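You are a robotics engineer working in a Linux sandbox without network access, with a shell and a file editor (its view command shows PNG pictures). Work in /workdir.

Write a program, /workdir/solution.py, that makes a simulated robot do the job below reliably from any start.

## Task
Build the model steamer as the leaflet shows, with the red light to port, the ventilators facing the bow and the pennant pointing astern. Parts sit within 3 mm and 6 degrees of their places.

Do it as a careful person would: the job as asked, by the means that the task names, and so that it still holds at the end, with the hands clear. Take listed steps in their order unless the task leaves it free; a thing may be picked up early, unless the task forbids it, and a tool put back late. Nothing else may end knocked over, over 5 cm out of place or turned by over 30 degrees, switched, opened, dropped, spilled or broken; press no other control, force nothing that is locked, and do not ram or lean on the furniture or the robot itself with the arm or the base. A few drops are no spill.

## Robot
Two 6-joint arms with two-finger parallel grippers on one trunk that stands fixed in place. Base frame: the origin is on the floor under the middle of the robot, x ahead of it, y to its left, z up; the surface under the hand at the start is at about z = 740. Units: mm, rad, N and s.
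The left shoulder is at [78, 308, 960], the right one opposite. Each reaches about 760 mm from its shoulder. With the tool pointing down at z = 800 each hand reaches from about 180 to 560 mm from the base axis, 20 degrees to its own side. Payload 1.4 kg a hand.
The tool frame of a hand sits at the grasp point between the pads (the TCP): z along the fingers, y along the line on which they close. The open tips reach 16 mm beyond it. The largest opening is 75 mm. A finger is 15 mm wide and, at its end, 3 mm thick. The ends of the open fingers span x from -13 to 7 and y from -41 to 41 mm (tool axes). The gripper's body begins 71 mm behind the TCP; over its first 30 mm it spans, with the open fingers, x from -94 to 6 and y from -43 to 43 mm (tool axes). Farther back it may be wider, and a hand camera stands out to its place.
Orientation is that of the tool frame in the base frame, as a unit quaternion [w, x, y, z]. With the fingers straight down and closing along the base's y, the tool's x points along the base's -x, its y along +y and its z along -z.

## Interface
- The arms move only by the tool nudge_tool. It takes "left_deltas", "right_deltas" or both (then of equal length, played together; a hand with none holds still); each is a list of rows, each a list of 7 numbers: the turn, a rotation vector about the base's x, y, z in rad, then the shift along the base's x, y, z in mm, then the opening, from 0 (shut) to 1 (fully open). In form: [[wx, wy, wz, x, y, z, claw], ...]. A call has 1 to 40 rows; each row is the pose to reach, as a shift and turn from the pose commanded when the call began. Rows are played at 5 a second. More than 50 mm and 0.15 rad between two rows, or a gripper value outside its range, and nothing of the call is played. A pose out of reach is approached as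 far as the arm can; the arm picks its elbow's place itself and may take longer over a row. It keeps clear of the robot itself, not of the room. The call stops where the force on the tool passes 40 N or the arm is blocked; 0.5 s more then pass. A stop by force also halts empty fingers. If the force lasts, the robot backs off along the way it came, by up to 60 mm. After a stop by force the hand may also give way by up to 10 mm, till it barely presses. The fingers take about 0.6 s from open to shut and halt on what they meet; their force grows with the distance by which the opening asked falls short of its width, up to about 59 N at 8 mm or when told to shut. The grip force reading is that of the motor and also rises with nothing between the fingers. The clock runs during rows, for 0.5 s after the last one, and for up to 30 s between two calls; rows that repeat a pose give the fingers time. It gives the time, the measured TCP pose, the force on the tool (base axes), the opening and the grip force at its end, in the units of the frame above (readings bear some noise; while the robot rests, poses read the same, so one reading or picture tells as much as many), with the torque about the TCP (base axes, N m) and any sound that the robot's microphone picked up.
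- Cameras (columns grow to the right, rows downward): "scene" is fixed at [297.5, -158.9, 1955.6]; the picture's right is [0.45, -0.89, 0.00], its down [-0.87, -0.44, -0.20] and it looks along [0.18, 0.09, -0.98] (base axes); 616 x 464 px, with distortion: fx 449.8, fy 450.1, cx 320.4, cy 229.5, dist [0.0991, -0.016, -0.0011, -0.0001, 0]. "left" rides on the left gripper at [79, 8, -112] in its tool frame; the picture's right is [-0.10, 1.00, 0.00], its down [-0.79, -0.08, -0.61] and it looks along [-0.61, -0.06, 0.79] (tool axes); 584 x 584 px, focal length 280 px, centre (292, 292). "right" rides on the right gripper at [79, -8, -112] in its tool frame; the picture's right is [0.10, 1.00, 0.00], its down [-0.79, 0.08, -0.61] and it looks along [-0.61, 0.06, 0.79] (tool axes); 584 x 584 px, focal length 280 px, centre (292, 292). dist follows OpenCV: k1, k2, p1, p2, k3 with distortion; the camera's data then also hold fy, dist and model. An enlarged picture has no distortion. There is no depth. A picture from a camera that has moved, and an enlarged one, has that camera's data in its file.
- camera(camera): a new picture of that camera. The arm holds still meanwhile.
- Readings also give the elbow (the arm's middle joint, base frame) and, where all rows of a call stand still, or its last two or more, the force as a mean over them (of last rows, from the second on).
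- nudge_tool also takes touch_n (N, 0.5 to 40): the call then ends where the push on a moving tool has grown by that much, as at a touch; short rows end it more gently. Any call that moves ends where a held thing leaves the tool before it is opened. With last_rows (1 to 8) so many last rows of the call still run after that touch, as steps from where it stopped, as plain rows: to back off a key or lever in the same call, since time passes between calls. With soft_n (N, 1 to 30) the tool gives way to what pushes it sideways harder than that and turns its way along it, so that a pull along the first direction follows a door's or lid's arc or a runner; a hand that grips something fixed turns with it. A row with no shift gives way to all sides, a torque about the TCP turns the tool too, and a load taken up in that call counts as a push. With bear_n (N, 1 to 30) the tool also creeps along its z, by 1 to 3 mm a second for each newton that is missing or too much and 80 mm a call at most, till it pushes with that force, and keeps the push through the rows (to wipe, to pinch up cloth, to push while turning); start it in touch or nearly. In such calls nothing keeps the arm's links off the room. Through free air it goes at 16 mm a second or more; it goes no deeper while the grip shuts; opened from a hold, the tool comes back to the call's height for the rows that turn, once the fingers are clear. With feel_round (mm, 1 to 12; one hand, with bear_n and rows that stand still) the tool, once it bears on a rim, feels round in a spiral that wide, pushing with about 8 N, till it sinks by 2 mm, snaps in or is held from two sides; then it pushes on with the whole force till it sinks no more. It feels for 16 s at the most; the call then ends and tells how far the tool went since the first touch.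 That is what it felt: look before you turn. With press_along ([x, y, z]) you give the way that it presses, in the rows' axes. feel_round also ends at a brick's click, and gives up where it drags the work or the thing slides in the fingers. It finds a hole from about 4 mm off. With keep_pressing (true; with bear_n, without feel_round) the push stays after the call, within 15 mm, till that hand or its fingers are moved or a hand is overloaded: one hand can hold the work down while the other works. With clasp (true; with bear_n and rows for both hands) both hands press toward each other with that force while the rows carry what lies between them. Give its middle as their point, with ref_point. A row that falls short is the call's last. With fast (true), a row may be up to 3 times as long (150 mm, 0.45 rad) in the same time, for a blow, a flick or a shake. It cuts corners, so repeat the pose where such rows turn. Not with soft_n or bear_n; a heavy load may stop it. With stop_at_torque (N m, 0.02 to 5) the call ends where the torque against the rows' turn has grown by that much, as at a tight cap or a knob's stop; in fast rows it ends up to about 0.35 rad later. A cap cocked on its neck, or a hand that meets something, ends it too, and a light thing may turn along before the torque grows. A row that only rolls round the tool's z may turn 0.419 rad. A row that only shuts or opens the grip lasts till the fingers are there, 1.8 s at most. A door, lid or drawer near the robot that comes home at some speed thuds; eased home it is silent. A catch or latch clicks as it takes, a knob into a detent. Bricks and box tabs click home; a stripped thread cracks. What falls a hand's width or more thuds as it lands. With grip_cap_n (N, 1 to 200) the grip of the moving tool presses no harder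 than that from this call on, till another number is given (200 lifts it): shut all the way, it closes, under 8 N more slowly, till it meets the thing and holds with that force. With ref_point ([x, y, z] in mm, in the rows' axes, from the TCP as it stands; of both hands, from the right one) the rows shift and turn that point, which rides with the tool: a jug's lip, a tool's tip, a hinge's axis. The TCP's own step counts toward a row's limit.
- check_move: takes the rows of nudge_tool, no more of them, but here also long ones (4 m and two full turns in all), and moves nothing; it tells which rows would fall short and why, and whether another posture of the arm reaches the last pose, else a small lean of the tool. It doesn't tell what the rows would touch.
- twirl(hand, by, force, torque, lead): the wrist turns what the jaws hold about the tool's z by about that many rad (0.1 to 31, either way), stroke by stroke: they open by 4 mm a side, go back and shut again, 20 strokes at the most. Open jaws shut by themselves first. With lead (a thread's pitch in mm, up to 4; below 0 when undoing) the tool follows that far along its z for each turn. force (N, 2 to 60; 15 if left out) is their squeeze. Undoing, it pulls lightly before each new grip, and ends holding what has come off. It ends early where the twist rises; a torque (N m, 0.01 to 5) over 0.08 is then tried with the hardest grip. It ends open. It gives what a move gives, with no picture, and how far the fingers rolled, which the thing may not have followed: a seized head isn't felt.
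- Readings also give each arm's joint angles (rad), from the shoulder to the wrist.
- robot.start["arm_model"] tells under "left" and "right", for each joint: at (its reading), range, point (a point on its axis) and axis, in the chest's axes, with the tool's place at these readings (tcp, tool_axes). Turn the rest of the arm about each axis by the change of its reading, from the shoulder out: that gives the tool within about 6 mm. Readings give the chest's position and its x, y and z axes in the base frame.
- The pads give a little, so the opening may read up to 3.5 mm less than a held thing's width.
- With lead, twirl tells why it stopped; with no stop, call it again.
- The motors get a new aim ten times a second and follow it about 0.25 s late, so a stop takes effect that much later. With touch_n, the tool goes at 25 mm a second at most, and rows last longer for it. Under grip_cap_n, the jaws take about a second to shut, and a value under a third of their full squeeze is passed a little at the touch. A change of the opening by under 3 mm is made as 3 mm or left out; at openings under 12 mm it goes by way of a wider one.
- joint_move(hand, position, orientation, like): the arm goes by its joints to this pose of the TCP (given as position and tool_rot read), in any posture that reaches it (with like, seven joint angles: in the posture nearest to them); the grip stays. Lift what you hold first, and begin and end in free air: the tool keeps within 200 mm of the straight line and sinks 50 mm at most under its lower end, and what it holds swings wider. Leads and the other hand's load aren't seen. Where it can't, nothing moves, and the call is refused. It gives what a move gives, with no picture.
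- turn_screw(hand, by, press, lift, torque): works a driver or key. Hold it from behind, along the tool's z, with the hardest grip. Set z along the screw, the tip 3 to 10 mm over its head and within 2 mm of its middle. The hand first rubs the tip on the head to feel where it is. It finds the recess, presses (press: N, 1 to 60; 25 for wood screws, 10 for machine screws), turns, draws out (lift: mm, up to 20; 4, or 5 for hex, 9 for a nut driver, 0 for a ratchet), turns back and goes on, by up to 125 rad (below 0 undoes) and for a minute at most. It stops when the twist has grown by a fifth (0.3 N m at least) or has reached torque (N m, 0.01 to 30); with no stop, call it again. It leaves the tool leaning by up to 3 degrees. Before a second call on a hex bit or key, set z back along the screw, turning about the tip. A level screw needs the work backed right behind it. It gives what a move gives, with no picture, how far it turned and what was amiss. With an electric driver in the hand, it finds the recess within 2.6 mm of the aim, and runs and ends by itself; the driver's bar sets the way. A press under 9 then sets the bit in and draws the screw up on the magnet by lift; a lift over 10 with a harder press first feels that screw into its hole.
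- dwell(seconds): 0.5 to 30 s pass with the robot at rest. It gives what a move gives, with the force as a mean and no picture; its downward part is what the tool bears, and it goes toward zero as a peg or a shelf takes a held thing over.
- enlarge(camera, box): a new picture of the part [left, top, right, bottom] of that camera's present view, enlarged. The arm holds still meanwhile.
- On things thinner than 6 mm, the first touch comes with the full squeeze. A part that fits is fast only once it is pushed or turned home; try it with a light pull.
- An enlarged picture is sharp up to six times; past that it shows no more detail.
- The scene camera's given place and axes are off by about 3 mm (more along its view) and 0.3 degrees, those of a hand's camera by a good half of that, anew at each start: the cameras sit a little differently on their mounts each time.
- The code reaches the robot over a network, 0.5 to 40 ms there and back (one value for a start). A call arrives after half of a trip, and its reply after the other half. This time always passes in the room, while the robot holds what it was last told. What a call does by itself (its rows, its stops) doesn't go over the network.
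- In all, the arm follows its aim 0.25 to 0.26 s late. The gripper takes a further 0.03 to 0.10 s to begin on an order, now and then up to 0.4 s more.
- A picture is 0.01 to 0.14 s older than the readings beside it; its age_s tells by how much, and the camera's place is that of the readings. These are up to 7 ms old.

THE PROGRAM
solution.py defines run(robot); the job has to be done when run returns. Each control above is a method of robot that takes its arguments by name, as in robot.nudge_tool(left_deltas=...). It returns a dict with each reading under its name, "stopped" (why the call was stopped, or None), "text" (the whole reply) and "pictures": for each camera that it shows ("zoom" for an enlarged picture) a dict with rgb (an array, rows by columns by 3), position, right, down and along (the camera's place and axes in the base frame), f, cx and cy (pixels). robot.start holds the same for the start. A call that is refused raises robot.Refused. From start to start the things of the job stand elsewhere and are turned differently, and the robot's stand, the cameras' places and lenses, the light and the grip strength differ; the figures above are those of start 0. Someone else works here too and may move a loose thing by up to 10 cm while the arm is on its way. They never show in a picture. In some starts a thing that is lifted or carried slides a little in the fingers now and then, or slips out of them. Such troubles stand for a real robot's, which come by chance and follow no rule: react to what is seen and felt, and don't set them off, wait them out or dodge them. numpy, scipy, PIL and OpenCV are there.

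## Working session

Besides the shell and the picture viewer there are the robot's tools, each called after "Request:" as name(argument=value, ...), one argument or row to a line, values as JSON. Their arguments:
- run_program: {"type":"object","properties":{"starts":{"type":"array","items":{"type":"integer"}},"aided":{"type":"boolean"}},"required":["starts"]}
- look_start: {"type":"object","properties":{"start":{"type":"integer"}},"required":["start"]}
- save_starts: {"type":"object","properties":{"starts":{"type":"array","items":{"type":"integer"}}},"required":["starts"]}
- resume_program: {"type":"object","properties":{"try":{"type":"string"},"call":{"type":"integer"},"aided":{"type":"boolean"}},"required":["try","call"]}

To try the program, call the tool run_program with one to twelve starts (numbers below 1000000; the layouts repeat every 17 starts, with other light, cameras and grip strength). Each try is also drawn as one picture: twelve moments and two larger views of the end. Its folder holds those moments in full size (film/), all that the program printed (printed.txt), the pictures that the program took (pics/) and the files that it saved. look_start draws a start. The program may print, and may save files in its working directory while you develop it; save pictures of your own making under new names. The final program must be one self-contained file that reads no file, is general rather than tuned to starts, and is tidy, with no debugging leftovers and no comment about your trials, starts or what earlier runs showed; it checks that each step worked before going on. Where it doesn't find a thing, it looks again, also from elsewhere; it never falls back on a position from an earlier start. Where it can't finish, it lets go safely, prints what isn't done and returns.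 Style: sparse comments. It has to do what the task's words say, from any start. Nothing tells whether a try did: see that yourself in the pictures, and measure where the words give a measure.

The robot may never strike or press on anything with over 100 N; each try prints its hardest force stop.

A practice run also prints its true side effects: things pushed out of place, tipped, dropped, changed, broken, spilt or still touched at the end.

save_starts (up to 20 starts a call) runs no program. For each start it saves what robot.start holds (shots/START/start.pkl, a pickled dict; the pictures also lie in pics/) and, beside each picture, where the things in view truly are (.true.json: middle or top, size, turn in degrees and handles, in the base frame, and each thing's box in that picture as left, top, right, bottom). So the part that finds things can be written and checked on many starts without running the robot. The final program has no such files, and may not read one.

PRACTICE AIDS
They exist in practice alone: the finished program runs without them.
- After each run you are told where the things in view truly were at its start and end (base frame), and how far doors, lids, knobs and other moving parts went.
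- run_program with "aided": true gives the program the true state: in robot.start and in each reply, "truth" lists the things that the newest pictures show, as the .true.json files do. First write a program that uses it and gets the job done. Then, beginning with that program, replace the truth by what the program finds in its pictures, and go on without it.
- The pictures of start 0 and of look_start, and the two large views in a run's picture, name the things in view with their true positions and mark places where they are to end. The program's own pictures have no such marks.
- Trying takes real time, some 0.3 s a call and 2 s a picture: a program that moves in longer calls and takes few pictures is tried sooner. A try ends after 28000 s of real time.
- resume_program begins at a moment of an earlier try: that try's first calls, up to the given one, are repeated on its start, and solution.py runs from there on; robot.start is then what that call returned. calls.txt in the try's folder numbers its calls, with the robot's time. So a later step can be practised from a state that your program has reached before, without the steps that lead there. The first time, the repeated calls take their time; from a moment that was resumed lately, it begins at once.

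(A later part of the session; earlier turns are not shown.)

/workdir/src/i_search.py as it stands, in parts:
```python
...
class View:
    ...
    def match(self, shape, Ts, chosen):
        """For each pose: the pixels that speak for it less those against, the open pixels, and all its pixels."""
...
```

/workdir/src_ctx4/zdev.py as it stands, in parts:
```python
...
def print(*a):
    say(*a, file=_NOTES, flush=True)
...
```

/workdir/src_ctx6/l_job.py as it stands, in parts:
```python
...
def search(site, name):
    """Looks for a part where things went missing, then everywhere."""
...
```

```bash
cd /workdir; pkill -f "sleep 120"; pkill -f mon.txt; tail -8 /tmp/mon.txt; ls runs | grep 017; cut -c1-150 runs/017_start2/notes.txt
```

```text
agent    13249  0.0  0.1   7112  4236 ?        R    11:19   0:00 ps aux --sort=-rss
11:21:42
Mem:            3984         292        3778          13          75        3692
root         1  0.3  0.3  66156 14148 ?        S<Ll 00:12   2:25 /process_api --firecracker-init --addr 0.0.0.0:2024 --max-ws-buff
agent    13257  0.0  0.1   7112  4216 ?        R    11:21   0:00 ps aux --sort=-rss
Terminated                 sleep 120
11:21:57
017_start0
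017_start12
017_start16
017_start2
017_start5
017_start9
ship [578.   -27.34 750.  ] -89.6 0.52
fingers left 0.83 [-0.07  0.39  2.3 ]
fingers right 0.8 [ 1.3   1.96 -2.82]
survey: missing []
   truth-belief survey boat deck [-2.1 -3.1  1.7] dyaw -1 tilt 0/0 at [ 352. -128.   18.]
STEP 0 n 44 pick saloon r w59 t43>43 ln-12 e76/65 fr20/20 c7
  refit [(np.float64(-0.78), np.float64(0.26), -13070), (np.float64(0.91), np.float64(0.35), 34026), (np.float64(0.69), np.float64(0.03), 2679), (np.f
TROUBLE 47 the saloon is not where it was
look_around: missing []
STEP 0 n 52 pick saloon l w59 t32>32 ln-12 e72/58 fr14/20 c10
STEP 0 n 62 hold saloon l w60 t32>32 ln-11 e58/58 fr13/13 c4
  peck 0 n6 F2.5 s0.0 lead 39.5 land [-0.4  1. ] rot [1. 0. 0.] h 38 -> [ 0.2  2.3 20.1]
  in drop 0.0 h 11.8 seen [-1.2 -1.8  0.   0.9 -0.1 11.1]
  seated saloon True sup 0.90 n 330 [-0.1  0.6 -0.1  0.1 -0.   0.2]
STEP 1 n 84 pick boat deck r w10 t42>42 ln0 e119/74 fr20/20 c3
STEP 1 n 94 hold boat deck r w10 t42>42 ln0 e75/75 fr20/20 c1
  peck 0 n6 F1.5 s0.8 lead 11.5 land [-1.6 -1. ] rot [-0.4  0.1  0.1] h 11 -> [-0.5 -0.9  1.4]
  in drop 0.0 h 1.4 seen [-0.5  0.3 -0.1 -0.4 -0.5  0.9]
  seated boat deck True sup 0.71 n 413 [-0.   0.2  0.   0.  -0.4  0.1]
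STEP 2 n 113 pick wheelhouse l w30 t6>6 ln0 e78/128 fr20/20 c6 ->[-210. -225.    0.]t0
STEP 2 n 123 hold wheelhouse l w30 t6>6 ln1 e126/126 fr20/20 c0 ->[-210. -225.    0.]t0
STEP 2 n 130 pick wheelhouse r w30 t36>36 ln0 e75/68 fr20/20 c1
STEP 2 n 141 hold wheelhouse r w30 t36>36 ln-0 e68/68 fr10/10 c1
  peck 0 n5 F2.5 s0.8 lead 10 land [-0.2  0. ] rot [-0.2 -0.4 -0.4] h 16 -> [-1.7 -0.8  0.9]
  in drop 0.0 h 0.9 seen [-1.   1.   0.  -1.1 -0.6  1.3]
  seated wheelhouse True sup 0.79 n 308 [-0.3  0.1 -0.5 -0.1 -0.1  0.3]
STEP 3 n 159 pick funnel l w26 t48>48 ln0 e74/63 fr20/12 c4
STEP 3 n 169 hold funnel l w26 t49>49 ln0 e67/67 fr9/9 c2
  peck 0 n5 F1.5 s0.8 lead 16 land [-0.1  0.1] rot [ 0.1 -1.1 -2.8] h 24 -> [-2.4  1.6  3.2]
  in drop 0.0 h -0.1 seen [-0.2 -0.1  2.2 -0.1 -0.4  0.2]
  seated funnel True sup 0.78 n 373 [  0.1   0.4 -23.9   0.1  -0.4   0. ]
STEP 4 n 188 pick lifeboat l w63 t44>44 ln-16 e111/61 fr7/8 c14
TROUBLE 199 the lifeboat is not between the fingers
STEP 4 n 199 pick lifeboat l w20 t52>52 ln24 e111/62 fr18/8 c15
  changed [ -0.13   0.15 -21.35] [13.25 -9.77 -0.3 ]
STEP 4 n 202 pick lifeboat l w20 t34>33 ln-24 e86/57 fr18/8 c14
STEP 4 n 213 hold lifeboat l w20 t33>33 ln-24 e57/57 fr8/8 c4
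  peck 0 n2 F2.5 s0.0 lead 7 land [0.  0.4] rot [-0.1 -0.6  0. ] h 16 -> [ 0.3  1.2 -1. ]
  in drop 2 h -1.0 seen [ 0.   0.6  0.1  0.5  0.6 -0.4]
  seated lifeboat True sup 0.80 n 516 [ 0.   0.5  0.   0.4  0.4 -0.4]
STEP 5 n 228 pick lifeboat l w20 t42>43 ln8 e129/63 fr20/9 c6
STEP 5 n 238 hold lifeboat l w20 t42>42 ln5 e59/59 fr8/8 c5
  peck 0 n2 F1.5 s1.6 lead 7 land [-0.4  0.5] rot [ 0.2  0.5 -0.4] h 14 -> [-0.4  0.6  1.8]
  in drop 0.0 h 1.8 seen [ 0.3  1.9 -0.6 -0.5  0.2  0.9]
  seated lifeboat True sup 0.75 n 347 [ 0.1 -0.7 -0.1 -0.2 -1.1 -0.2]
STEP 6 n 253 pick ventilator r w19 t48>48 ln0 e121/56 fr9/3 c13
  travel lack 5.0
STEP 6 n 264 hold ventilator r w18 t48>48 ln0 e57/57 fr4/4 c10
  peck 0 n6 F1.5 s1.6 lead 10 land [-0.7  0.7] rot [ 0.6 -0.2 -0.5] h 10 -> [1.1 1.7 0.8]
  orient 0.58 1511 301 True
  in drop 5 h 0.8 seen [-1.1 -0.2  1.3  1.4 -0.3  1.5]
  seated ventilator True sup 0.74 n 320 [-0.1  0.6  0.3 -0.  -0.2 -0.1]
STEP 7 n 283 pick ventilator r w15 t18>18 ln0 e64/101 fr20/20 c6 ->[  60. -195.    0.]t0
STEP 7 n 293 hold ventilator r w15 t17>17 ln-1 e101/101 fr20/20 c0 ->[  60. -195.    0.]t0
STEP 7 n 300 pick ventilator r w15 t36>36 ln0 e102/71 fr20/12 c2
STEP 7 n 310 hold ventilator r w15 t36>36 ln-1 e69/69 fr12/12 c1
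  peck 0 n5 F1.5 s0.0 lead 10 land [-0.1  0. ] rot [-0.4 -1.1 -1.2] h 18 -> [-0.6 -0.2  0.6]
  in drop 5 h 0.6 seen [-1.9  0.6 -0.8 -0.6 -0.4  0.3]
  seated ventilator True sup 0.69 n 285 [-0.1 -0.2 -1.1  0.1 -0.2 -0.1]
STEP 8 n 328 pick red light r w14 t37>37 ln8 e90/58 fr12/3 c14
STEP 8 n 338 hold red light r w14 t37>37 ln7 e59/59 fr3/3 c9
  peck 0 n6 F2.5 s0.0 lead 8 land [-1.1 -0.3] rot [-0.9 -0.   1.3] h 15 -> [-1.2 -0.4  1.1]
  in drop 3 h 1.1 seen [-1.1  0.4  1.7 -1.2 -0.   1.3]
  orient 0.57 2048 29 True
  seated red light True sup 0.80 n 67 [-0.5  0.5  1.9 -0.1 -0.4 -0.1]
STEP 9 n 357 pick green light r w13 t23>24 ln0 e120/66 fr13/8 c2
STEP 9 n 366 hold green light r w13 t24>24 ln1 e67/67 fr7/7 c3
  peck 0 n2 F1.5 s0.8 lead 8 land [-0.2  0.4] rot [ 0.2 -0.9  1.1] h 14 -> [0.6 0.3 0.4]
  in drop 0.0 h 0.4 seen [-0.2  0.9  1.2  0.1  0.1  0.1]
  seated green light False sup 0.90 n 287 [-0.2 -0.2 -1.8 -1.9 -0.   1.9]
   truth-belief placed green light [ 0.   2.  -1.7] dyaw 0 tilt 0/0 at [ 67. -41. 127.]
STEP 9 n 381 pick green light r w13 t30>30 ln0 e77/77 fr10/8 c3
   truth-belief lying green light [ 0.3  2.6 -1.7] dyaw 0 tilt 0/1 at [ 67. -41. 127.]
STEP 9 n 391 hold green light r w13 t32>32 ln-0 e73/73 fr8/8 c2
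   truth-belief hover green light [ 1.8  2.1 -0.5] dyaw 0 tilt 1/1 at [ 68. -38. 144.]
  peck 0 n2 F1.5 s0.0 lead 8 land [-0.4  0. ] rot [-0.1 -0.9 -0.6] h 18 -> [2.  0.6 8.5]
  peck 1 n6 F2.5 s0.8 lead 8 land [ 0.3 -0.8] rot [-1.2 -0.1  1.4] h 13 -> [ 2.  -1.1  8.4]
  peck 2 n6 F2.5 s0.8 lead 8 land [1.3 0.9] rot [-1.4 -0.5  1.7] h 11 -> [1.4 0.5 7.3]
  peck 3 n6 F2.5 s0.0 lead 8 land [-1.9  1.5] rot [-0.8 -0.7 -1.3] h 13 -> [-2.8  0.8  0.5]
  in drop 0.0 h 0.5 seen [-2.3  0.4 -1.5 -1.5  0.1  1.1]
  seated green light True sup 0.89 n 280 [-0.1  0.4  0.  -1.3  0.6  0.6]
STEP 10 n 432 pick binnacle l w15 t23>18 ln0 e47/95 fr10/12 c8 ->[   0. -240.    0.]t0
   truth-belief lying binnacle [ 0.2 -0.2  0.1] dyaw 0 tilt 0/13 at [-276.   54.   10.]
  changed [-2.43 -7.1  -2.81] [-0.4   0.8  -0.61]
STEP 10 n 436 pick binnacle l w15 t21>12 ln0 e62/68 fr12/18 c7 ->[   0. -240.    0.]t0
  changed [ 4.71 11.76 -5.06] [ 1.7  -1.53  0.75]
STEP 10 n 439 pick binnacle l w15 t53>54 ln0 e69/55 fr14/12 c7
STEP 10 n 449 hold binnacle l w15 t55>55 ln-1 e59/59 fr10/10 c4
  peck 0 n6 F2.5 s1.6 lead 8 land [-0.7  0.3] rot [1.4 0.7 0. ] h 15 -> [-1.9  0.5  0.7]
  in drop 0.0 h 0.7 seen [ 1.  -0.6 -0.6 -1.4  0.9 -6.3]
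  seated binnacle True sup 0.60 n 145 [ 0.1 -0.7 -6.4 -0.4  0.5  0. ]
STEP 11 n 468 pick capstan l w22 t0>0 ln0 e64/79 fr20/20 c6 ->[ -15. -240.    0.]t0
  travel lack 2.5
STEP 11 n 478 hold capstan l w21 t1>1 ln1 e79/79 fr20/20 c0 ->[ -15. -240.    0.]t0
STEP 11 n 485 pick capstan r w22 t30>30 ln0 e74/68 fr18/20 c1
STEP 11 n 496 hold capstan r w22 t39>39 ln0 e71/71 fr18/18 c0
   truth-belief hover capstan [-1.1  0.1  0.1] dyaw 0 tilt 8/1 at [177.   1. 110.]
  peck 0 n6 F1.5 s0.0 lead 10.3 land [-0.9  0.3] rot [ 0.  1. -2.] h 16 -> [-1.4  0.7  9.9]
   truth-belief hover capstan [-1.4  0.2  0.3] dyaw 0 tilt 8/0 at [177.   2. 108.]
  peck 1 n6 F2.5 s0.8 lead 10.3 land [ 0.7 -0.1] rot [-0.3  0.1 -2. ] h 14 -> [ 0.9  0.7 10.4]
   truth-belief hover capstan [-0.6  0.1 -0.7] dyaw 0 tilt 8/1 at [179.   1. 108.]
  peck 2 n6 F1.5 s0.0 lead 10.3 land [-0.6 -1.3] rot [-0.4  0.9 -3.8] h 15 -> [-1.1 -1.5  3.6]
  in drop 0.0 h 3.6 seen [-0.   0.4 -0.6 -0.7 -2.3  3.2]
  seated capstan True sup 0.86 n 182 [ 0.1 -0.  -1.2  0.3 -0.3 -0.4]
STEP 12 n 534 pick hatch cover l w47 t42>42 ln6 e143/53 fr11/12 c9
STEP 12 n 546 hold hatch cover l w47 t41>41 ln4 e48/48 fr8/8 c9
  slid [-3.46  1.41 -2.34  0.72  1.28 -0.34]
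STEP 12 n 549 hold hatch cover l w47 t41>42 ln0 e42/93 fr0/9 c11 ->[  15. -240.    0.]t0
  slid [ 3.42 -3.03  2.45 -0.78 -1.24 -0.08]
STEP 12 n 552 hold hatch cover l w47 t39>39 ln1 e97/97 fr6/6 c4 ->[  15. -240.    0.]t0
STEP 12 n 560 pick hatch cover l w47 t31>31 ln-6 e103/55 fr11/12 c5
STEP 12 n 569 hold hatch cover l w47 t28>28 ln-6 e54/54 fr12/12 c3
  orient 0.77 1035 31 True
  peck 0 n1 F1.5 s1.6 lead 6.6 land [ 0.3 -0.4] rot [ 0.3 -0.7 -0. ] h 16 -> [-0.7 -2.4  1.4]
  in drop 1.5999999999999996 h 1.4 seen [-0.1  0.2 -0.1 -0.  -0.4  0.9]
  seated hatch cover True sup 0.87 n 498 [ 0.8 -0.6  0.1  0.   0.   0.3]
STEP 13 n 583 pick hatch cover r w47 t18>19 ln6 e123/56 fr9/12 c5
STEP 13 n 594 hold hatch cover r w47 t19>19 ln6 e56/56 fr11/11 c3
  peck 0 n3 F2.5 s0.0 lead 6.6 land [-0.5 -0. ] rot [-0.4 -0.3 -0.1] h 15 -> [-0.   0.3  0.9]
  in drop 1.5999999999999996 h 0.9 seen [-0.4  0.7 -0.   0.1 -0.3  0.6]
  seated hatch cover True sup 0.87 n 634 [ 0.5 -0.5 -0.2  0.5 -0.1 -0.2]
STEP 14 n 610 pick stern cabin l w28 t29>30 ln0 e59/70 fr12/20 c1
STEP 14 n 621 hold stern cabin l w28 t30>30 ln1 e70/70 fr20/20 c0
  peck 0 n3 F1.5 s0.8 lead 8.3 land [-0.3 -0.1] rot [ 0.4 -0.4  0. ] h 17 -> [ 0.3 -0.1 -0.6]
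  in drop 0.0 h -0.6 seen [ 0.8  1.  -0.1  0.3 -0.   0.1]
  seated stern cabin True sup 0.87 n 377 [ 0.1  0.2 -0.1  0.4 -0.2 -0.4]
STEP 15 n 637 pick foremast r w10 t36>36 ln0 e140/71 fr20/20 c1
TROUBLE 638 no free way
STEP 15 n 638 pick foremast r w10 t36>36 ln0 e140/71 fr20/20 c1
TROUBLE 638 no free way
STEP 15 n 638 pick foremast r w10 t36>36 ln0 e140/71 fr20/20 c1
TROUBLE 638 no free way
STEP 15 n 638 pick foremast r w10 t36>36 ln0 e140/71 fr20/20 c1
TROUBLE 638 no free way
STEP 15 n 638 pick foremast r w10 t36>36 ln0 e140/71 fr20/20 c1
TROUBLE 638 no free way
STEP 15 n 638 pick foremast r w10 t36>36 ln0 e140/71 fr20/20 c1
TROUBLE 638 no free way
STEP 15 n 638 pick foremast r w10 t36>36 ln0 e140/71 fr20/20 c1
TROUBLE 638 no free way
STEP 15 n 638 pick foremast r w10 t36>36 ln0 e140/71 fr20/20 c1
TROUBLE 638 no free way
STEP 15 n 638 pick foremast r w10 t36>36 ln0 e140/71 fr20/20 c1
TROUBLE 638 no free way
STEP 15 n 638 pick foremast r w10 t36>36 ln0 e140/71 fr20/20 c1
TROUBLE 638 no free way
STEP 15 n 638 pick foremast r w10 t36>36 ln0 e140/71 fr20/20 c1
TROUBLE 638 no free way
STEP 15 n 638 pick foremast r w10 t36>36 ln0 e140/71 fr20/20 c1
TROUBLE 638 no free way
STEP 16 n 638 pick mainmast r w10 t54>54 ln0 e139/57 fr20/20 c7
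STEP 16 n 649 hold mainmast r w10 t55>55 ln0 e62/62 fr20/20 c5
  slid [ 0.4   2.12  0.34  0.59  0.3  -3.43]
STEP 16 n 652 hold mainmast r w10 t57>57 ln0 e66/66 fr20/20 c4
  slid [-0.84 -6.89 -0.71 -0.4  -0.07  6.43]
STEP 16 n 655 hold mainmast r w10 t53>53 ln0 e56/56 fr20/20 c10
  slid [ 0.85  7.63  0.65  0.7   0.02 -7.48]
STEP 16 n 658 hold mainmast r w10 t55>55 ln0 e59/59 fr20/20 c4
  slid [-1.36 -3.16 -1.24 -0.69 -0.15  3.95]
STEP 16 n 661 hold mainmast r w10 t55>55 ln0 e60/60 fr20/20 c5
  peck 0 n6 F1.5 s0.8 lead 20 land [-0.3 -0.5] rot [-0.7 -0.2  0.6] h 21 -> [0.6 0.2 9. ]
  in drop 0.0 h -0.4 seen [-1.4  1.4 -1.5 -0.4 -0.9 -0.8]
  seated mainmast True sup 0.94 n 312 [-0.5  0.3 -2.6  0.1 -0.1 -1.7]
STEP 17 n 681 pick flagstaff r w6 t35>36 ln0 e123/75 fr12/20 c20 ->[145.   0.  65.]t0
  changed [-0.02  0.6  -6.51] [-0.79 -7.19 -2.96]
STEP 17 n 684 pick flagstaff r w6 t23>24 ln0 e125/58 fr12/20 c19 ->[145.   0.  65.]t0
STEP 17 n 694 hold flagstaff r w6 t20>20 ln-3 e53/53 fr20/20 c8 ->[145.   0.  65.]t0
  slid [ 0.78  9.08  0.5   5.73 -0.54 -7.81]
STEP 17 n 697 hold flagstaff r w6 t25>25 ln0 e61/61 fr20/20 c2 ->[145.   0.  65.]t0
  peck 0 n2 F1.5 s0.8 lead 20 land [0.5 0.4] rot [-0.4 -0.6  0.7] h 28 -> [-0.6 -0.3  7.9]
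  in drop 0.0 h -4.8 seen [-2.8  1.8  0.7 -2.5 -3.2 -4.8]
  peck 1 n6 F1.5 s1.6 lead 20 land [-0.1  0.1] rot [-2.   1.1  0.8] h 26 -> [-2.8 -2.   6.5]
  in drop 0.0 h -0.4 seen [ 6.2 -6.3  0.2  5.4  5.7  1.2]
  peck 2 n6 F2.5 s0.8 lead 20 land [-0.8 -0.9] rot [ 4.8 -6.4  0.5] h 22 -> [-1.5 -0.7 18.2]
  peck 3 n6 F2.5 s0.0 lead 20 land [0.8 0.6] rot [-2.7  1.4 -0.1] h 25 -> [-0.3 -0.2  7.4]
  in drop 0.0 h -2.7 seen [-1.6  1.2  0.9 -1.9  1.  -3.1]
STEP 17 n 745 pick flagstaff r w6 t72>72 ln0 e127/68 fr8/12 c11
  refit [(np.float64(0.18), np.float64(0.19), 2393), (np.float64(0.63), np.float64(0.25), 2004), (np.float64(0.62), np.float64(0.23), 1724), (np.float
TROUBLE 748 the flagstaff is not where it was
look_around: missing []
STEP 17 n 752 pick flagstaff r w6 t29>54 ln0 e53/79 fr20/20 c24 ->[145.   0.  65.]t0
  refit [(np.float64(-1.0), np.float64(0.36), -3468)]
TROUBLE 755 the flagstaff is not where it was
look_around: missing []
STEP 17 n 759 pick flagstaff r w6 t37>72 ln0 e50/67 fr20/12 c27 ->[-208.    0.   69.]t0
  refit [(np.float64(-0.05), np.float64(0.84), 4801), (np.float64(0.04), np.float64(0.12), 1081), (np.float64(0.31), np.float64(0.24), 2052), (np.floa
TROUBLE 762 the flagstaff is not where it was
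look_around: missing []
STEP 17 n 766 pick flagstaff r w6 t24>60 ln0 e51/81 fr8/12 c27 ->[145.   0.  65.]t0
  refit [(np.float64(-0.02), np.float64(0.36), 1529), (np.float64(0.2), np.float64(0.1), 751), (np.float64(0.12), np.float64(0.26), 1791), (np.float64
TROUBLE 769 the flagstaff is not where it was
look_around: missing []
```

```bash
cd /workdir && for s in 0 2 5 9 12 16; do stat -c '%n %y' runs/017_start$s/solution.py runs/017_start$s/notes.txt | cut -c1-55; done; sed -i 's/np.float64(\([-0-9.e]*\))/\1/g' runs/017*/notes.txt; awk '!/^STEP/ || 1' runs/017_start0/notes.txt | cut -c1-135 | head -90
```

```text
runs/017_start0/solution.py 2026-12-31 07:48:09.1459191
runs/017_start0/notes.txt 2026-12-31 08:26:19.395991755
runs/017_start2/solution.py 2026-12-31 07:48:07.9513661
runs/017_start2/notes.txt 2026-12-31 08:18:45.815972624
runs/017_start5/solution.py 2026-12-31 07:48:08.7708579
runs/017_start5/notes.txt 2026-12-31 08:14:43.215962392
runs/017_start9/solution.py 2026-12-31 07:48:23.5952249
runs/017_start9/notes.txt 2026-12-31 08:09:40.199949611
runs/017_start12/solution.py 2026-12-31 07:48:08.947389
runs/017_start12/notes.txt 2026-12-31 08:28:37.00799756
runs/017_start16/solution.py 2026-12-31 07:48:24.608232
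runs/017_start16/notes.txt 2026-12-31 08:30:31.14000237
ship [579.48 -81.58 750.  ] -90.0 0.71
fingers left 0.83 [-1.18 -1.75  1.38]
fingers right 0.82 [ 1.14  0.37 -1.72]
  orient 0.54 768 29 False
  orient 0.67 688 53 True
  orient 0.36 849 33 False
survey: missing ['red light', 'foremast', 'flagstaff', 'lamp']
   truth-belief survey boat deck [ 7.1 -2.1  0.7] dyaw 1 tilt 0/2 at [ 280. -140.   18.]
   truth-belief survey hatch cover [-0.2 -5.   1.5] dyaw 1 tilt 0/2 at [ -23. -212.    8.]
   truth-belief survey lifeboat [ 0.8 -2.1 -2. ] dyaw -0 tilt 0/8 at [  78. -172.   11.]
STEP 0 n 45 pick saloon r w59 t43>43 ln-12 e67/61 fr20/20 c8
  orient 0.24 559 8 False
  refit [(-0.84, 0.14, -6320), (0.7, 0.13, 10173), (0.5, 0.13, 8446), (0.63, 0.14, 14882)]
TROUBLE 48 the saloon is not where it was
look_around: missing ['red light', 'foremast', 'flagstaff', 'lamp']
STEP 0 n 61 pick saloon l w59 t49>49 ln12 e112/56 fr12/20 c12
   truth-belief lying saloon [-0.5 -2.8 -0.1] dyaw 0 tilt 0/0 at [-296. -143.   14.]
STEP 0 n 71 hold saloon l w58 t55>55 ln9 e55/55 fr9/9 c9
   STOP 72 nudge_tool stopped in row 5 (left hand): the held thing left the tool; the commanded pose is now the measured one
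TROUBLE 72 the arm stopped short: stopped in row 5 (left hand): the held thing left the tool; the commanded pose is now the measured on
STEP 0 n 73 hold saloon l w21 t55>55 ln9 e55/55 fr9/9 c9
TROUBLE 75 the part has left the fingers
  orient 0.44 935 64 False
  orient 0.28 976 20 False
  orient 0.18 866 8 False
look_around: missing ['saloon', 'foremast', 'lamp']
  orient 0.86 1055 48 True
  orient 0.74 793 27 True
  orient 0.51 989 43 False
survey: missing ['red light', 'green light']
STEP 0 n 145 pick saloon r w59 t45>45 ln-18 e64/68 fr11/20 c13
  orient 0.18 448 2 False
  refit [(0.76, 0.23, 27023), (0.55, 0.12, 20644), (0.69, 0.11, 18668), (0.28, 0.19, 27141)]
TROUBLE 148 the saloon is not where it was
look_around: missing ['red light', 'green light']
STEP 0 n 161 pick saloon l w58 t55>55 ln12 e100/55 fr8/12 c14
STEP 0 n 170 hold saloon l w59 t55>55 ln13 e57/57 fr9/9 c7
  peck 0 n6 F1.5 s1.6 lead 39.5 land [-1.2  0.5] rot [-0.7 -1.  -0.1] h 39 -> [-0.4 -1.3 34.4]
  in drop 0.0 h 29.7 seen [-1.7 -2.3 -0.4 -0.7 -3.2 32.4]
   truth-belief hover saloon [-0.6  0.3 -4.3] dyaw -0 tilt 8/5 at [ -5.  -5. 132.]
  peck 1 n6 F2.5 s0.8 lead 39.5 land [-4.1 -0.7] rot [-0.5 -1.9  0.2] h 38 -> [-3.1 -2.6 36.7]
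  in drop 0.0 h 33.2 seen [-2.5 -3.   0.2  0.1 -3.5 34. ]
   truth-belief hover saloon [-2.7 -0.2 -3.2] dyaw -0 tilt 8/7 at [ -8.  -2. 138.]
  peck 2 n6 F1.5 s0.8 lead 39.5 land [-0.5  0.1] rot [-1.8 -4.   0.1] h 43 -> [ 0.8 -1.5 36.7]
  in drop 0.0 h 30.6 seen [-1.8 -0.8  0.2  0.3 -6.  29.8]
  orient 0.26 249 3 False
STEP 0 n 219 hold saloon l w57 t54>53 ln3 e26/90 fr0/8 c19 ->[ 120. -225.    0.]t0
  slid [-2.71  0.16  1.97  2.99  2.3   1.54]
STEP 1 n 222 hold saloon l w57 t51>53 ln-0 e90/131 fr0/20 c2 ->[-360.  -45.    0.]t0
STEP 1 n 233 pick boat deck r w10 t36>36 ln0 e119/62 fr12/20 c3
   truth-belief lying boat deck [ 0.2  2.9 -0.1] dyaw 0 tilt 0/0 at [ 280. -140.   18.]
STEP 1 n 243 hold boat deck r w10 t36>36 ln0 e63/63 fr20/20 c1
   truth-belief hover boat deck [-0.2 -4.   7.8] dyaw -0 tilt 1/1 at [ -4.  -7. 148.]
  peck 0 n6 F2.5 s0.0 lead 11.5 land [-3.1 -1.2] rot [-0.2  0.6  0.1] h 10 -> [-5.4 -2.2  3.9]
   truth-belief hover boat deck [-0.4 -4.4  8. ] dyaw -0 tilt 1/1 at [ -5.  -6. 150.]
  peck 1 n6 F1.5 s1.6 lead 11.5 land [-1.6 -0.4] rot [ 0.1 -0.5  0.2] h 12 -> [-0.7 -1.9  3.2]
  orient 0.62 389 55 True
  in drop 0.0 h -3.1 seen [-0.3 -0.4 -0.4  1.6  0.7  1.7]
  seated boat deck False sup 0.29 n 415 [-0.1 -0.9  0.1  0.4  0.2  2.8]
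STEP 1 n 273 pick boat deck r w10 t42>42 ln0 e74/74 fr20/20 c3
   truth-belief lying boat deck [ 0.5 -1.7  2.5] dyaw 1 tilt 0/1 at [ -5.   0. 129.]
STEP 1 n 284 hold boat deck r w10 t43>43 ln0 e75/75 fr20/20 c1
   truth-belief hover boat deck [ 2.1 -1.5  3.1] dyaw 0 tilt 1/1 at [ -2.  -5. 144.]
  peck 0 n6 F1.5 s1.6 lead 11.5 land [-3.8 -1. ] rot [-0.4  0.7 -0.1] h 10 -> [-1.9 -1.3  8.4]
  in drop 0.0 h -0.7 seen [ 0.1 -0.6 -0.7  1.2 -0.   1.1]
  seated boat deck False sup 0.26 n 414 [0.3 0.1 0.8 0.4 0.1 2.2]
STEP 1 n 305 pick boat deck r w10 t42>42 ln0 e74/74 fr20/20 c3
   truth-belief lying boat deck [ 0.2 -1.7  2.4] dyaw 0 tilt 0/1 at [ -5.   0. 129.]
STEP 1 n 319 hold boat deck r w10 t42>42 ln0 e73/73 fr20/20 c1
   truth-belief hover boat deck [ 0.5 -1.1  3. ] dyaw 1 tilt 1/1 at [ -4.  -3. 150.]
  peck 0 n6 F2.5 s1.6 lead 11.5 land [-3.1 -1. ] rot [-0.4  0.5  0.1] h 17 -> [-2.4 -1.1  8.2]
  in drop 0.0 h -1.4 seen [ 0.2 -0.8 -0.6  1.  -0.1 -0.2]
  seated boat deck False sup 0.26 n 411 [ 0.2  0.1  0.5  0.4 -0.1  2.3]
STEP 1 n 339 pick boat deck r w10 t42>42 ln0 e73/73 fr20/20 c3
   truth-belief lying boat deck [ 0.1 -1.5  2.5] dyaw 1 tilt 0/1 at [ -5.   0. 129.]
STEP 1 n 351 hold boat deck r w10 t43>43 ln0 e75/75 fr20/20 c1
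   truth-belief hover boat deck [ 2.2 -1.1  2.1] dyaw 0 tilt 1/1 at [ -2.  -3. 147.]
  peck 0 n6 F1.5 s0.8 lead 11.5 land [-2.7 -0.9] rot [ 0.2  0.5 -0.3] h 14 -> [-2.9 -1.6  8.9]
  in drop 0.0 h -4.2 seen [ 0.1  0.3 -0.5  0.7 -0.8 -2.9]
  seated boat deck False sup 0.27 n 415 [-0.  -0.6  0.2  0.3 -0.1  2.8]
STEP 1 n 372 pick boat deck r w10 t42>42 ln0 e73/73 fr20/20 c3
STEP 1 n 383 hold boat deck r w10 t43>43 ln-0 e75/75 fr20/20 c1
  peck 0 n6 F2.5 s1.6 lead 11.5 land [-2.4 -0.8] rot [-0.5  0.3  0.3] h 10 -> [-0.6 -0.4 -1.1]
  in drop 0.0 h -1.1 seen [-0.3 -0.1 -0.5  0.7 -0.  -0.1]
  seated boat deck False sup 0.26 n 416 [0.5 0.2 0.6 0.  0.1 2.5]
STEP 1 n 403 pick boat deck r w10 t42>42 ln0 e73/73 fr20/20 c3
   truth-belief lying boat deck [ 0.3 -1.3  2.2] dyaw 1 tilt 0/1 at [ -5.   0. 129.]
STEP 11 n 414 hold boat deck r w10 t40>42 ln0 e68/71 fr0/12 c1 ->[480.  -4. -10.]t0
STEP 11 n 425 pick capstan l w22 t30>30 ln0 e63/73 fr17/17 c6 ->[ -15. -120.    0.]t0
STEP 11 n 438 hold capstan l w21 t30>30 ln1 e72/72 fr19/19 c0 ->[ -15. -120.    0.]t0
```

```bash
cd /workdir && cat > nf.py <<'E'
"notes, without the lines of steps that went smoothly; nf.py RUNDIR [FROM TO]"
import sys,re
L=[l.rstrip() for l in open(f'runs/{sys.argv[1]}/notes.txt')]
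a,b=(int(sys.argv[2]),int(sys.argv[3])) if len(sys.argv)>2 else (-1,99)
groups=[[]];cur=-1;ids=[-1]
for l in L:
    m=re.match(r'STEP (\d+)',l)
    if m and int(m[1])!=cur: cur=int(m[1]);groups.append([]);ids.append(cur)
    groups[-1].append(re.sub(r'\s+',' ',re.sub(r'np.float64\(([^)]*)\)',r'\1',l)).replace('[ ','[').replace('. ',' ').replace('.]',']').replace('truth-belief','T-B'))
for k,g in zip(ids,groups):
    if not a<=k<=b: continue
    t='\n'.join(g)
    if k>=0 and not re.search('TROUBLE|False|peck [2-9]|slid|NO PLAN|STOP|Error',t) and 'seated' in t:
        print(f"ok {k} {re.search(r'n (\d+)',t)[1]} picks {t.count(' pick ')} pecks {t.count('peck')}",*[l[:70] for l in g if 'T-B placed' in l]);continue
    last=[]
    for l in g:
        if l in last[-2:]: continue
        last.append(l);print(l[:130])
E
python3 nf.py 017_start5; echo; python3 nf.py 017_start9
```

```text
ship [582.28 22.77 750 ] -90.0 0.57
fingers left 0.82 [-0.68 -1.41 -0.57]
fingers right 0.79 [1.61 -0.31 0.1 ]
survey: missing ['lamp']
STEP 0 n 44 pick saloon l w59 t27>27 ln-12 e127/64 fr12/20 c6
STEP 0 n 54 hold saloon l w59 t36>36 ln-10 e64/64 fr13/13 c3
 slid [3.85 -18.09 6.58 -15.55 -1.16 7.54]
STEP 0 n 57 hold saloon l w57 t37>37 ln-0 e55/88 fr0/20 c14 ->[-22 -138 75]t90
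 slid [-0.03 -3.34 0.07 -2.32 0.03 0.3 ]
STEP 0 n 60 hold saloon l w57 t33>33 ln-0 e86/86 fr20/20 c0 ->[-22 -138 75]t90
STEP 0 n 71 pick saloon l w58 t36>54 ln6 e103/59 fr20/13 c7
 travel lack 7.0
STEP 0 n 81 hold saloon l w58 t54>54 ln9 e65/65 fr12/12 c4
 peck 0 n6 F1.5 s0.8 lead 39.5 land [-0.9 0.9] rot [0.6 0.2 -0 ] h 40 -> [-0.3 -0.8 30.7]
 in drop 0.0 h 25.4 seen [-2.6 -0.7 -0.7 -1.6 -1.7 28.5]
 seated saloon True sup 0.82 n 217 [-0 0.3 -0 0.3 -1 -0.1]
STEP 1 n 102 pick boat deck r w26 t0>0 ln0 e104/69 fr20/20 c8 ->[484 -75 -10]t0
STEP 1 n 112 hold boat deck r w26 t0>0 ln-0 e69/69 fr20/20 c0 ->[484 -75 -10]t0
 slid [0.19 -2.92 0.05 -0.9 0.05 2.99]
STEP 1 n 116 hold boat deck r w26 t3>3 ln-0 e70/70 fr20/20 c0 ->[484 -75 -10]t0
STEP 1 n 124 pick boat deck r w10 t48>48 ln0 e96/65 fr20/20 c4
STEP 1 n 134 hold boat deck r w10 t49>49 ln0 e67/67 fr20/20 c2
 peck 0 n6 F2.5 s0.0 lead 11.5 land [-2.2 -1 ] rot [-0.6 -0.1 -0.5] h 17 -> [-0.9 -0.1 9.1]
 peck 1 n6 F1.5 s1.6 lead 11.5 land [-1.3 -0 ] rot [-1.2 -0.2 0.2] h 10 -> [-0.8 -0.4 1.7]
 in drop 0.0 h 1.7 seen [-1.3 0 -0.3 -0.3 -0.4 2 ]
 seated boat deck True sup 0.73 n 401 [0 0.1 -0.2 0.1 -0.3 0.2]
STEP 2 n 161 pick wheelhouse l w30 t49>48 ln0 e143/56 fr20/20 c7
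STEP 2 n 173 hold wheelhouse l w30 t48>48 ln0 e55/55 fr19/19 c4
 slid [-0.07 3.31 0.16 2.79 0.01 0.05]
STEP 2 n 176 hold wheelhouse l w30 t51>51 ln-0 e62/62 fr10/10 c3
 peck 0 n6 F2.5 s0.8 lead 10 land [-1 1] rot [-1.1 0.1 0.8] h 11 -> [-0.4 0.4 0.3]
 in drop 0.0 h 0.3 seen [-0.6 0.5 0.4 -0.6 -0.4 0.8]
 seated wheelhouse True sup 0.82 n 339 [0.1 -0 1 0.6 -0.2 0.2]
ok 3 196 picks 1 pecks 1
STEP 4 n 222 pick lifeboat l w20 t50>50 ln16 e115/54 fr9/8 c15
 travel lack 2.3
TROUBLE 237 the fingers did not get round the lifeboat
STEP 4 n 237 pick lifeboat l w62 t39>39 ln-16 e93/62 fr9/12 c12
 changed [0.12 -0.04 -5.4 ] [1.18 4.82 0.11]
STEP 4 n 241 pick lifeboat l w62 t39>39 ln-16 e89/62 fr9/12 c12
TROUBLE 249 the lifeboat is not between the fingers
STEP 4 n 249 pick lifeboat l w20 t30>30 ln-24 e67/64 fr16/4 c15
 T-B lying lifeboat [-1.4 0.7 0.3] dyaw -2 tilt 0/17 at [14 -223 11]
 changed [-16.68 -2.53 6.76] [-7.93 3.25 -2.52]
STEP 4 n 252 pick lifeboat l w20 t39>34 ln-16 e66/51 fr12/6 c13
 changed [16.74 3.31 -1.98] [1.5 -2.87 1.77]
STEP 4 n 255 pick lifeboat l w20 t28>29 ln-16 e56/48 fr18/6 c14
TROUBLE 266 the fingers did not get round the lifeboat
STEP 4 n 266 pick lifeboat l w20 t38>38 ln24 e139/61 fr17/6 c16
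STEP 4 n 277 hold lifeboat l w20 t38>38 ln25 e63/63 fr7/7 c4
 peck 0 n2 F2.5 s0.8 lead 7 land [-0.4 0.3] rot [0.5 -1 0.1] h 14 -> [0.4 0.5 0.5]
 in drop 2 h 0.5 seen [0 0 -0.1 0.6 -0.6 -0.2]
 seated lifeboat True sup 0.73 n 359 [-0 -0.2 0.1 0.3 -0.6 -0.5]
ok 5 292 picks 1 pecks 1
STEP 6 n 317 pick ventilator r w19 t61>60 ln0 e108/57 fr8/3 c16
 T-B lying ventilator [0.3 -2.1 0.8] dyaw -4 tilt 0/8 at [356 24 22]
 changed [-1.16 8.42 0.17] [5.85 1.05 0.26]
STEP 6 n 321 pick ventilator r w19 t58>66 ln0 e105/67 fr20/4 c13
 T-B lying ventilator [0.2 -2.7 1.1] dyaw -3 tilt 0/9 at [356 24 22]
STEP 6 n 331 hold ventilator r w18 t62>62 ln2 e61/61 fr4/4 c10
 slid [1.9 4.24 1.01 1.25 0.1 -2.1 ]
STEP 6 n 334 hold ventilator r w18 t70>70 ln2 e70/70 fr8/8 c9
 T-B hover ventilator [1.7 -2 -0.2] dyaw -10 tilt 14/4 at [20 37 159]
 peck 0 n1 F2.5 s1.6 lead 10 land [-0.4 0.3] rot [-0.3 -0.7 0.6] h 20 -> [0.9 1.1 10.7]
 T-B hover ventilator [2.6 -1 0.1] dyaw -11 tilt 13/4 at [22 38 152]
 peck 1 n6 F1.5 s0.0 lead 10 land [0.2 -0.7] rot [-0.7 -0.3 0.5] h 13 -> [0.7 -0.7 5.1]
 STOP 351 nudge_tool stopped in row 10 (right hand): the held thing left the tool; the commanded pose is now the measured one
TROUBLE 351 the arm stopped short: stopped in row 10 (right hand): the held thing left the tool; the commanded pose is now the mea
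STEP 6 n 352 pick ventilator r w15 t18>18 ln0 e64/93 fr18/20 c20 ->[480 -120 -10]t0
STEP 6 n 362 hold ventilator r w15 t17>17 ln-1 e91/91 fr20/20 c0 ->[480 -120 -10]t0
 slid [0.3 1.75 2.98 -0.9 0.22 2.5 ]
STEP 6 n 365 hold ventilator r w15 t18>18 ln-1 e94/94 fr20/20 c0 ->[480 -120 -10]t0
STEP 6 n 372 pick ventilator r w19 t60>60 ln0 e118/57 fr15/3 c15
STEP 6 n 383 hold ventilator r w18 t63>63 ln3 e60/60 fr8/8 c9
 orient 0.63 1555 33 True
 T-B hover ventilator [2.1 1.7 0.4] dyaw -0 tilt 4/4 at [21 45 162]
 peck 0 n6 F2.5 s1.6 lead 10 land [2.3 -1 ] rot [-2 2.6 1.3] h 22 -> [6.5 -5.1 0.6]
 T-B hover ventilator [2.9 1.6 0.8] dyaw 0 tilt 6/6 at [25 46 155]
 peck 1 n6 F2.5 s0.0 lead 10 land [4 -3.2] rot [0.2 2.9 2.2] h 15 -> [4.9 -5.4 0.7]
 T-B hover ventilator [3.7 1.9 0.5] dyaw -1 tilt 7/8 at [26 46 160]
 peck 2 n6 F1.5 s0.0 lead 10 land [3 -2.6] rot [2.7 2.9 3.1] h 20 -> [4.7 -5.6 1.2]
STEP 6 n 416 hold ventilator r w18 t69>69 ln4 e67/67 fr8/8 c7
 peck 0 n6 F2.5 s0.8 lead 10 land [3.1 -1.1] rot [1.3 -1.1 -0.3] h 23 -> [6.9 -5.1 0.3]
 T-B hover ventilator [2.2 2 0.1] dyaw -0 tilt 6/6 at [24 45 160]
 peck 1 n6 F1.5 s1.6 lead 10 land [3 -2.3] rot [4.8 -0.6 1.7] h 21 -> [6.2 -6.4 1.3]
 peck 2 n6 F2.5 s0.8 lead 10 land [6 -6.9] rot [4.1 -0.5 -0.1] h 13 -> [6 -8.1 1.4]
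 T-B hover ventilator [2.2 2 0.8] dyaw 1 tilt 3/4 at [26 46 158]
 peck 3 n6 F2.5 s0.8 lead 10 land [4.6 -5 ] rot [2.5 -2.2 -0.6] h 18 -> [11 -6 16.6]
 T-B hover ventilator [2.8 1.8 0.8] dyaw 0 tilt 6/7 at [25 45 159]
 peck 4 n6 F1.5 s1.6 lead 10 land [3.7 -2.2] rot [5.6 -2.3 0.8] h 19 -> [6.5 -5.6 1.2]
 peck 5 n6 F1.5 s1.6 lead 10 land [6 -6.9] rot [4.4 -1.9 -1.2] h 12 -> [6.1 -8.1 1.1]
 peck 6 n6 F1.5 s0.0 lead 10 land [3.8 -3.3] rot [3.3 -1.7 0.3] h 21 -> [5.6 -6.8 1.2]
 peck 7 n6 F2.5 s0.0 lead 10 land [3.9 -3.5] rot [6.1 -1.7 1.5] h 20 -> [6.1 -7.4 0.6]
 peck 8 n6 F1.5 s0.0 lead 10 land [5.3 -7 ] rot [4.3 -1.4 -0.3] h 11 -> [5.3 -8.5 0.8]
 T-B hover ventilator [2.8 2.1 0.4] dyaw 0 tilt 4/4 at [25 45 159]
 peck 9 n6 F1.5 s0.8 lead 10 land [3.5 -3.4] rot [2.8 -2.6 -0.2] h 19 -> [6.8 -7.4 0.4]
TROUBLE 510 the ventilator does not go home
NO PLAN ventilator
NO PLAN red light
NO PLAN green light
NO PLAN binnacle
NO PLAN capstan
NO PLAN hatch cover
NO PLAN stern cabin
NO PLAN foremast
NO PLAN mainmast
NO PLAN flagstaff

ship [575.61 21.84 750 ] -90.1 0.62
fingers left 0.81 [-0.69 0.03 0.15]
fingers right 0.8 [0.12 -0.25 0.64]
survey: missing []
STEP 0 n 44 pick saloon l w61 t33>35 ln-18 e123/65 fr13/20 c9
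 STOP 55 nudge_tool stopped in row 6 (left hand): the held thing left the tool; the commanded pose is now the measured one
TROUBLE 55 the arm stopped short: stopped in row 6 (left hand): the held thing left the tool; the commanded pose is now the measur
STEP 0 n 56 hold saloon l w21 t35>35 ln-18 e65/65 fr12/12 c1
TROUBLE 58 the part has left the fingers
look_around: missing ['saloon']
survey: missing []
STEP 0 n 127 pick saloon l w60 t30>30 ln-18 e113/62 fr6/20 c12
 STOP 134 nudge_tool stopped in row 5 (left hand): the held thing left the tool; the commanded pose is now the measured one
TROUBLE 134 the arm stopped short: stopped in row 5 (left hand): the held thing left the tool; the commanded pose is now the measu
STEP 0 n 135 hold saloon l w19 t30>30 ln-18 e62/62 fr20/20 c2
TROUBLE 137 the part has left the fingers
look_around: missing ['saloon']
survey: missing ['binnacle']
STEP 0 n 189 pick saloon r w59 t49>49 ln-12 e58/54 fr12/20 c13
STEP 0 n 203 hold saloon r w58 t50>50 ln-10 e51/51 fr20/20 c10
 held? 0.31 283
TROUBLE 206 the saloon cannot be made out in the fingers
STEP 0 n 207 hold saloon r w57 t50>50 ln-10 e51/51 fr20/20 c10
 slid [2.86 50.84 -3.95 41.14 -2.87 -7.94]
STEP 0 n 210 hold saloon r w57 t50>11 ln2 e39/74 fr0/20 c16 ->[74 -195 75]t90
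 STOP 212 nudge_tool stopped in row 5 (right hand): the held thing left the tool; the commanded pose is now the measured one
TROUBLE 212 the arm stopped short: stopped in row 5 (right hand): the held thing left the tool; the commanded pose is now the meas
STEP 1 n 213 pick boat deck r w10 t48>48 ln0 e140/70 fr20/20 c4
 refit [(0.09, 0.79, 24169), (0.57, 0.21, 2029)]
TROUBLE 217 the boat deck is not where it was
look_around: missing ['binnacle']
STEP 1 n 229 pick boat deck r w10 t48>48 ln0 e131/67 fr20/20 c5
 refit [(-0.03, 0.65, 15062), (0.21, 0.36, 5311), (0.06, 0.2, 1666)]
TROUBLE 232 the boat deck is not where it was
look_around: missing ['binnacle']
STEP 1 n 244 pick boat deck r w10 t54>54 ln0 e120/70 fr20/20 c6
 refit [(0.07, 0.68, 18151), (0.57, 0.39, 13337), (0.43, 0.28, 10513), (0.14, 0.39, 4484)]
TROUBLE 247 the boat deck is not where it was
look_around: missing ['binnacle']
STEP 1 n 259 pick boat deck r w10 t48>48 ln0 e145/67 fr14/20 c6
 refit [(0.02, 0.78, 20590), (0.72, 0.5, 15858), (0.48, 0.17, 3463), (0.33, 0.18, 4005)]
TROUBLE 262 the boat deck is not where it was
look_around: missing ['binnacle']
STEP 1 n 274 pick boat deck r w26 t0>0 ln0 e103/85 fr20/20 c8 ->[79 -227 0]t0
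STEP 1 n 284 hold boat deck r w26 t0>0 ln0 e85/85 fr20/20 c0 ->[79 -227 0]t0
STEP 1 n 294 pick boat deck l w10 t48>48 ln0 e122/71 fr20/20 c4
STEP 1 n 310 hold boat deck l w10 t51>51 ln0 e75/75 fr20/20 c2
 peck 0 n6 F1.5 s0.0 lead 11.5 land [-1.4 1.7] rot [-1.2 -1.4 0.4] h 11 -> [0.5 1.2 9.9]
 peck 1 n6 F1.5 s0.0 lead 11.5 land [-2.9 2.4] rot [-2.5 -3.9 0.3] h 11 -> [-1.2 2.3 9.9]
 T-B hover boat deck [-1.7 -0.2 2.2] dyaw 2 tilt 4/8 at [-9 -4 143]
 peck 2 n6 F1.5 s1.6 lead 11.5 land [-1.7 1 ] rot [-4.2 -6.6 0.4] h 11 -> [0.1 1.1 10.9]
 peck 3 n6 F1.5 s0.8 lead 11.5 land [-1 1.7] rot [0.5 -3.1 0.6] h 12 -> [0.5 1.1 7.3]
 in drop 0.0 h 2.2 seen [0.1 2.8 0.3 -0.1 0.5 1.9]
 seated boat deck True sup 0.77 n 423 [0.1 0.1 0.3 -0.1 0.3 0.4]
ok 2 356 picks 1 pecks 1
ok 3 386 picks 1 pecks 1
ok 4 423 picks 1 pecks 1
STEP 5 n 453 pick saloon l w56 t12>6 ln0 e78/113 fr20/20 c0 ->[-480 -270 -10]t0
 refit [(-0.96, 0.09, -8264), (-0.7, 0.07, -1384), (-0.72, 0.04, -787)]
TROUBLE 456 the saloon is not where it was
STEP 5 n 456 pick lifeboat l w20 t31>31 ln-8 e85/62 fr20/8 c5
STEP 5 n 469 hold lifeboat l w20 t31>31 ln-11 e67/67 fr8/8 c2
STEP 5 n 476 hold lifeboat l w20 t40>40 ln-14 e74/74 fr8/8 c3
 slid [-0.02 6.97 0.67 0.99 -0.1 0.81]
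STEP 5 n 479 hold lifeboat l w20 t32>32 ln-11 e67/67 fr8/8 c2
STEP 5 n 486 hold lifeboat l w20 t42>42 ln-10 e68/68 fr7/7 c3
 T-B hover lifeboat [-0.7 -0.8 0.1] dyaw -2 tilt 13/1 at [-53 -38 145]
 peck 0 n6 F2.5 s1.6 lead 7 land [-0.4 0.8] rot [0.6 1.9 -0.8] h 16 -> [1.1 0.9 4.6]
 T-B hover lifeboat [-0.5 -1.7 0.4] dyaw -1 tilt 8/0 at [-53 -39 145]
 peck 1 n6 F2.5 s1.6 lead 7 land [-0.8 0.9] rot [0.5 2.9 -1.1] h 16 -> [-1.7 -0.6 6.6]
 peck 2 n6 F2.5 s0.8 lead 7 land [-1.1 0.4] rot [0.5 3.5 -1.6] h 17 -> [-2 -0.7 7 ]
 peck 3 n6 F1.5 s1.6 lead 7 land [-0.5 0.4] rot [-1.7 1 -0.4] h 20 -> [-0.8 0.7 6.4]
 peck 4 n6 F2.5 s0.0 lead 7 land [-0.8 0.3] rot [-1.9 2.4 -1.1] h 16 -> [-1.8 0.2 6.2]
 peck 5 n6 F2.5 s0.0 lead 7 land [0.2 -0.1] rot [-2.1 3 -1.5] h 18 -> [-1 0.1 6.3]
 peck 6 n6 F1.5 s1.6 lead 7 land [-0.3 -0 ] rot [-2.9 1.1 -0.4] h 17 -> [0.9 -0.6 6 ]
 peck 7 n6 F2.5 s0.8 lead 7 land [0.3 -0.2] rot [-2.6 2.5 -1.1] h 17 -> [-1.1 0.1 6.1]
 peck 8 n6 F2.5 s0.8 lead 7 land [0.4 -0.1] rot [-2.9 3.6 -1.7] h 18 -> [-1.2 0 5.7]
 T-B hover lifeboat [-1 -0.5 2.3] dyaw 1 tilt 2/3 at [-53 -36 148]
 peck 9 n6 F2.5 s1.6 lead 7 land [1.2 0.2] rot [-2.2 2.2 -1.1] h 17 -> [0.7 -0.3 6.3]
TROUBLE 578 the lifeboat does not go home
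STEP 5 n 579 hold lifeboat l w20 t39>37 ln-7 e62/108 fr0/20 c1 ->[-45 -240 0]t0
 slid [-0.55 -4.24 -0.92 0.22 0.4 -1.37]
NO PLAN lifeboat
NO PLAN ventilator
NO PLAN red light
NO PLAN green light
NO PLAN binnacle
NO PLAN capstan
NO PLAN hatch cover
NO PLAN stern cabin
NO PLAN foremast
NO PLAN mainmast
NO PLAN flagstaff
```

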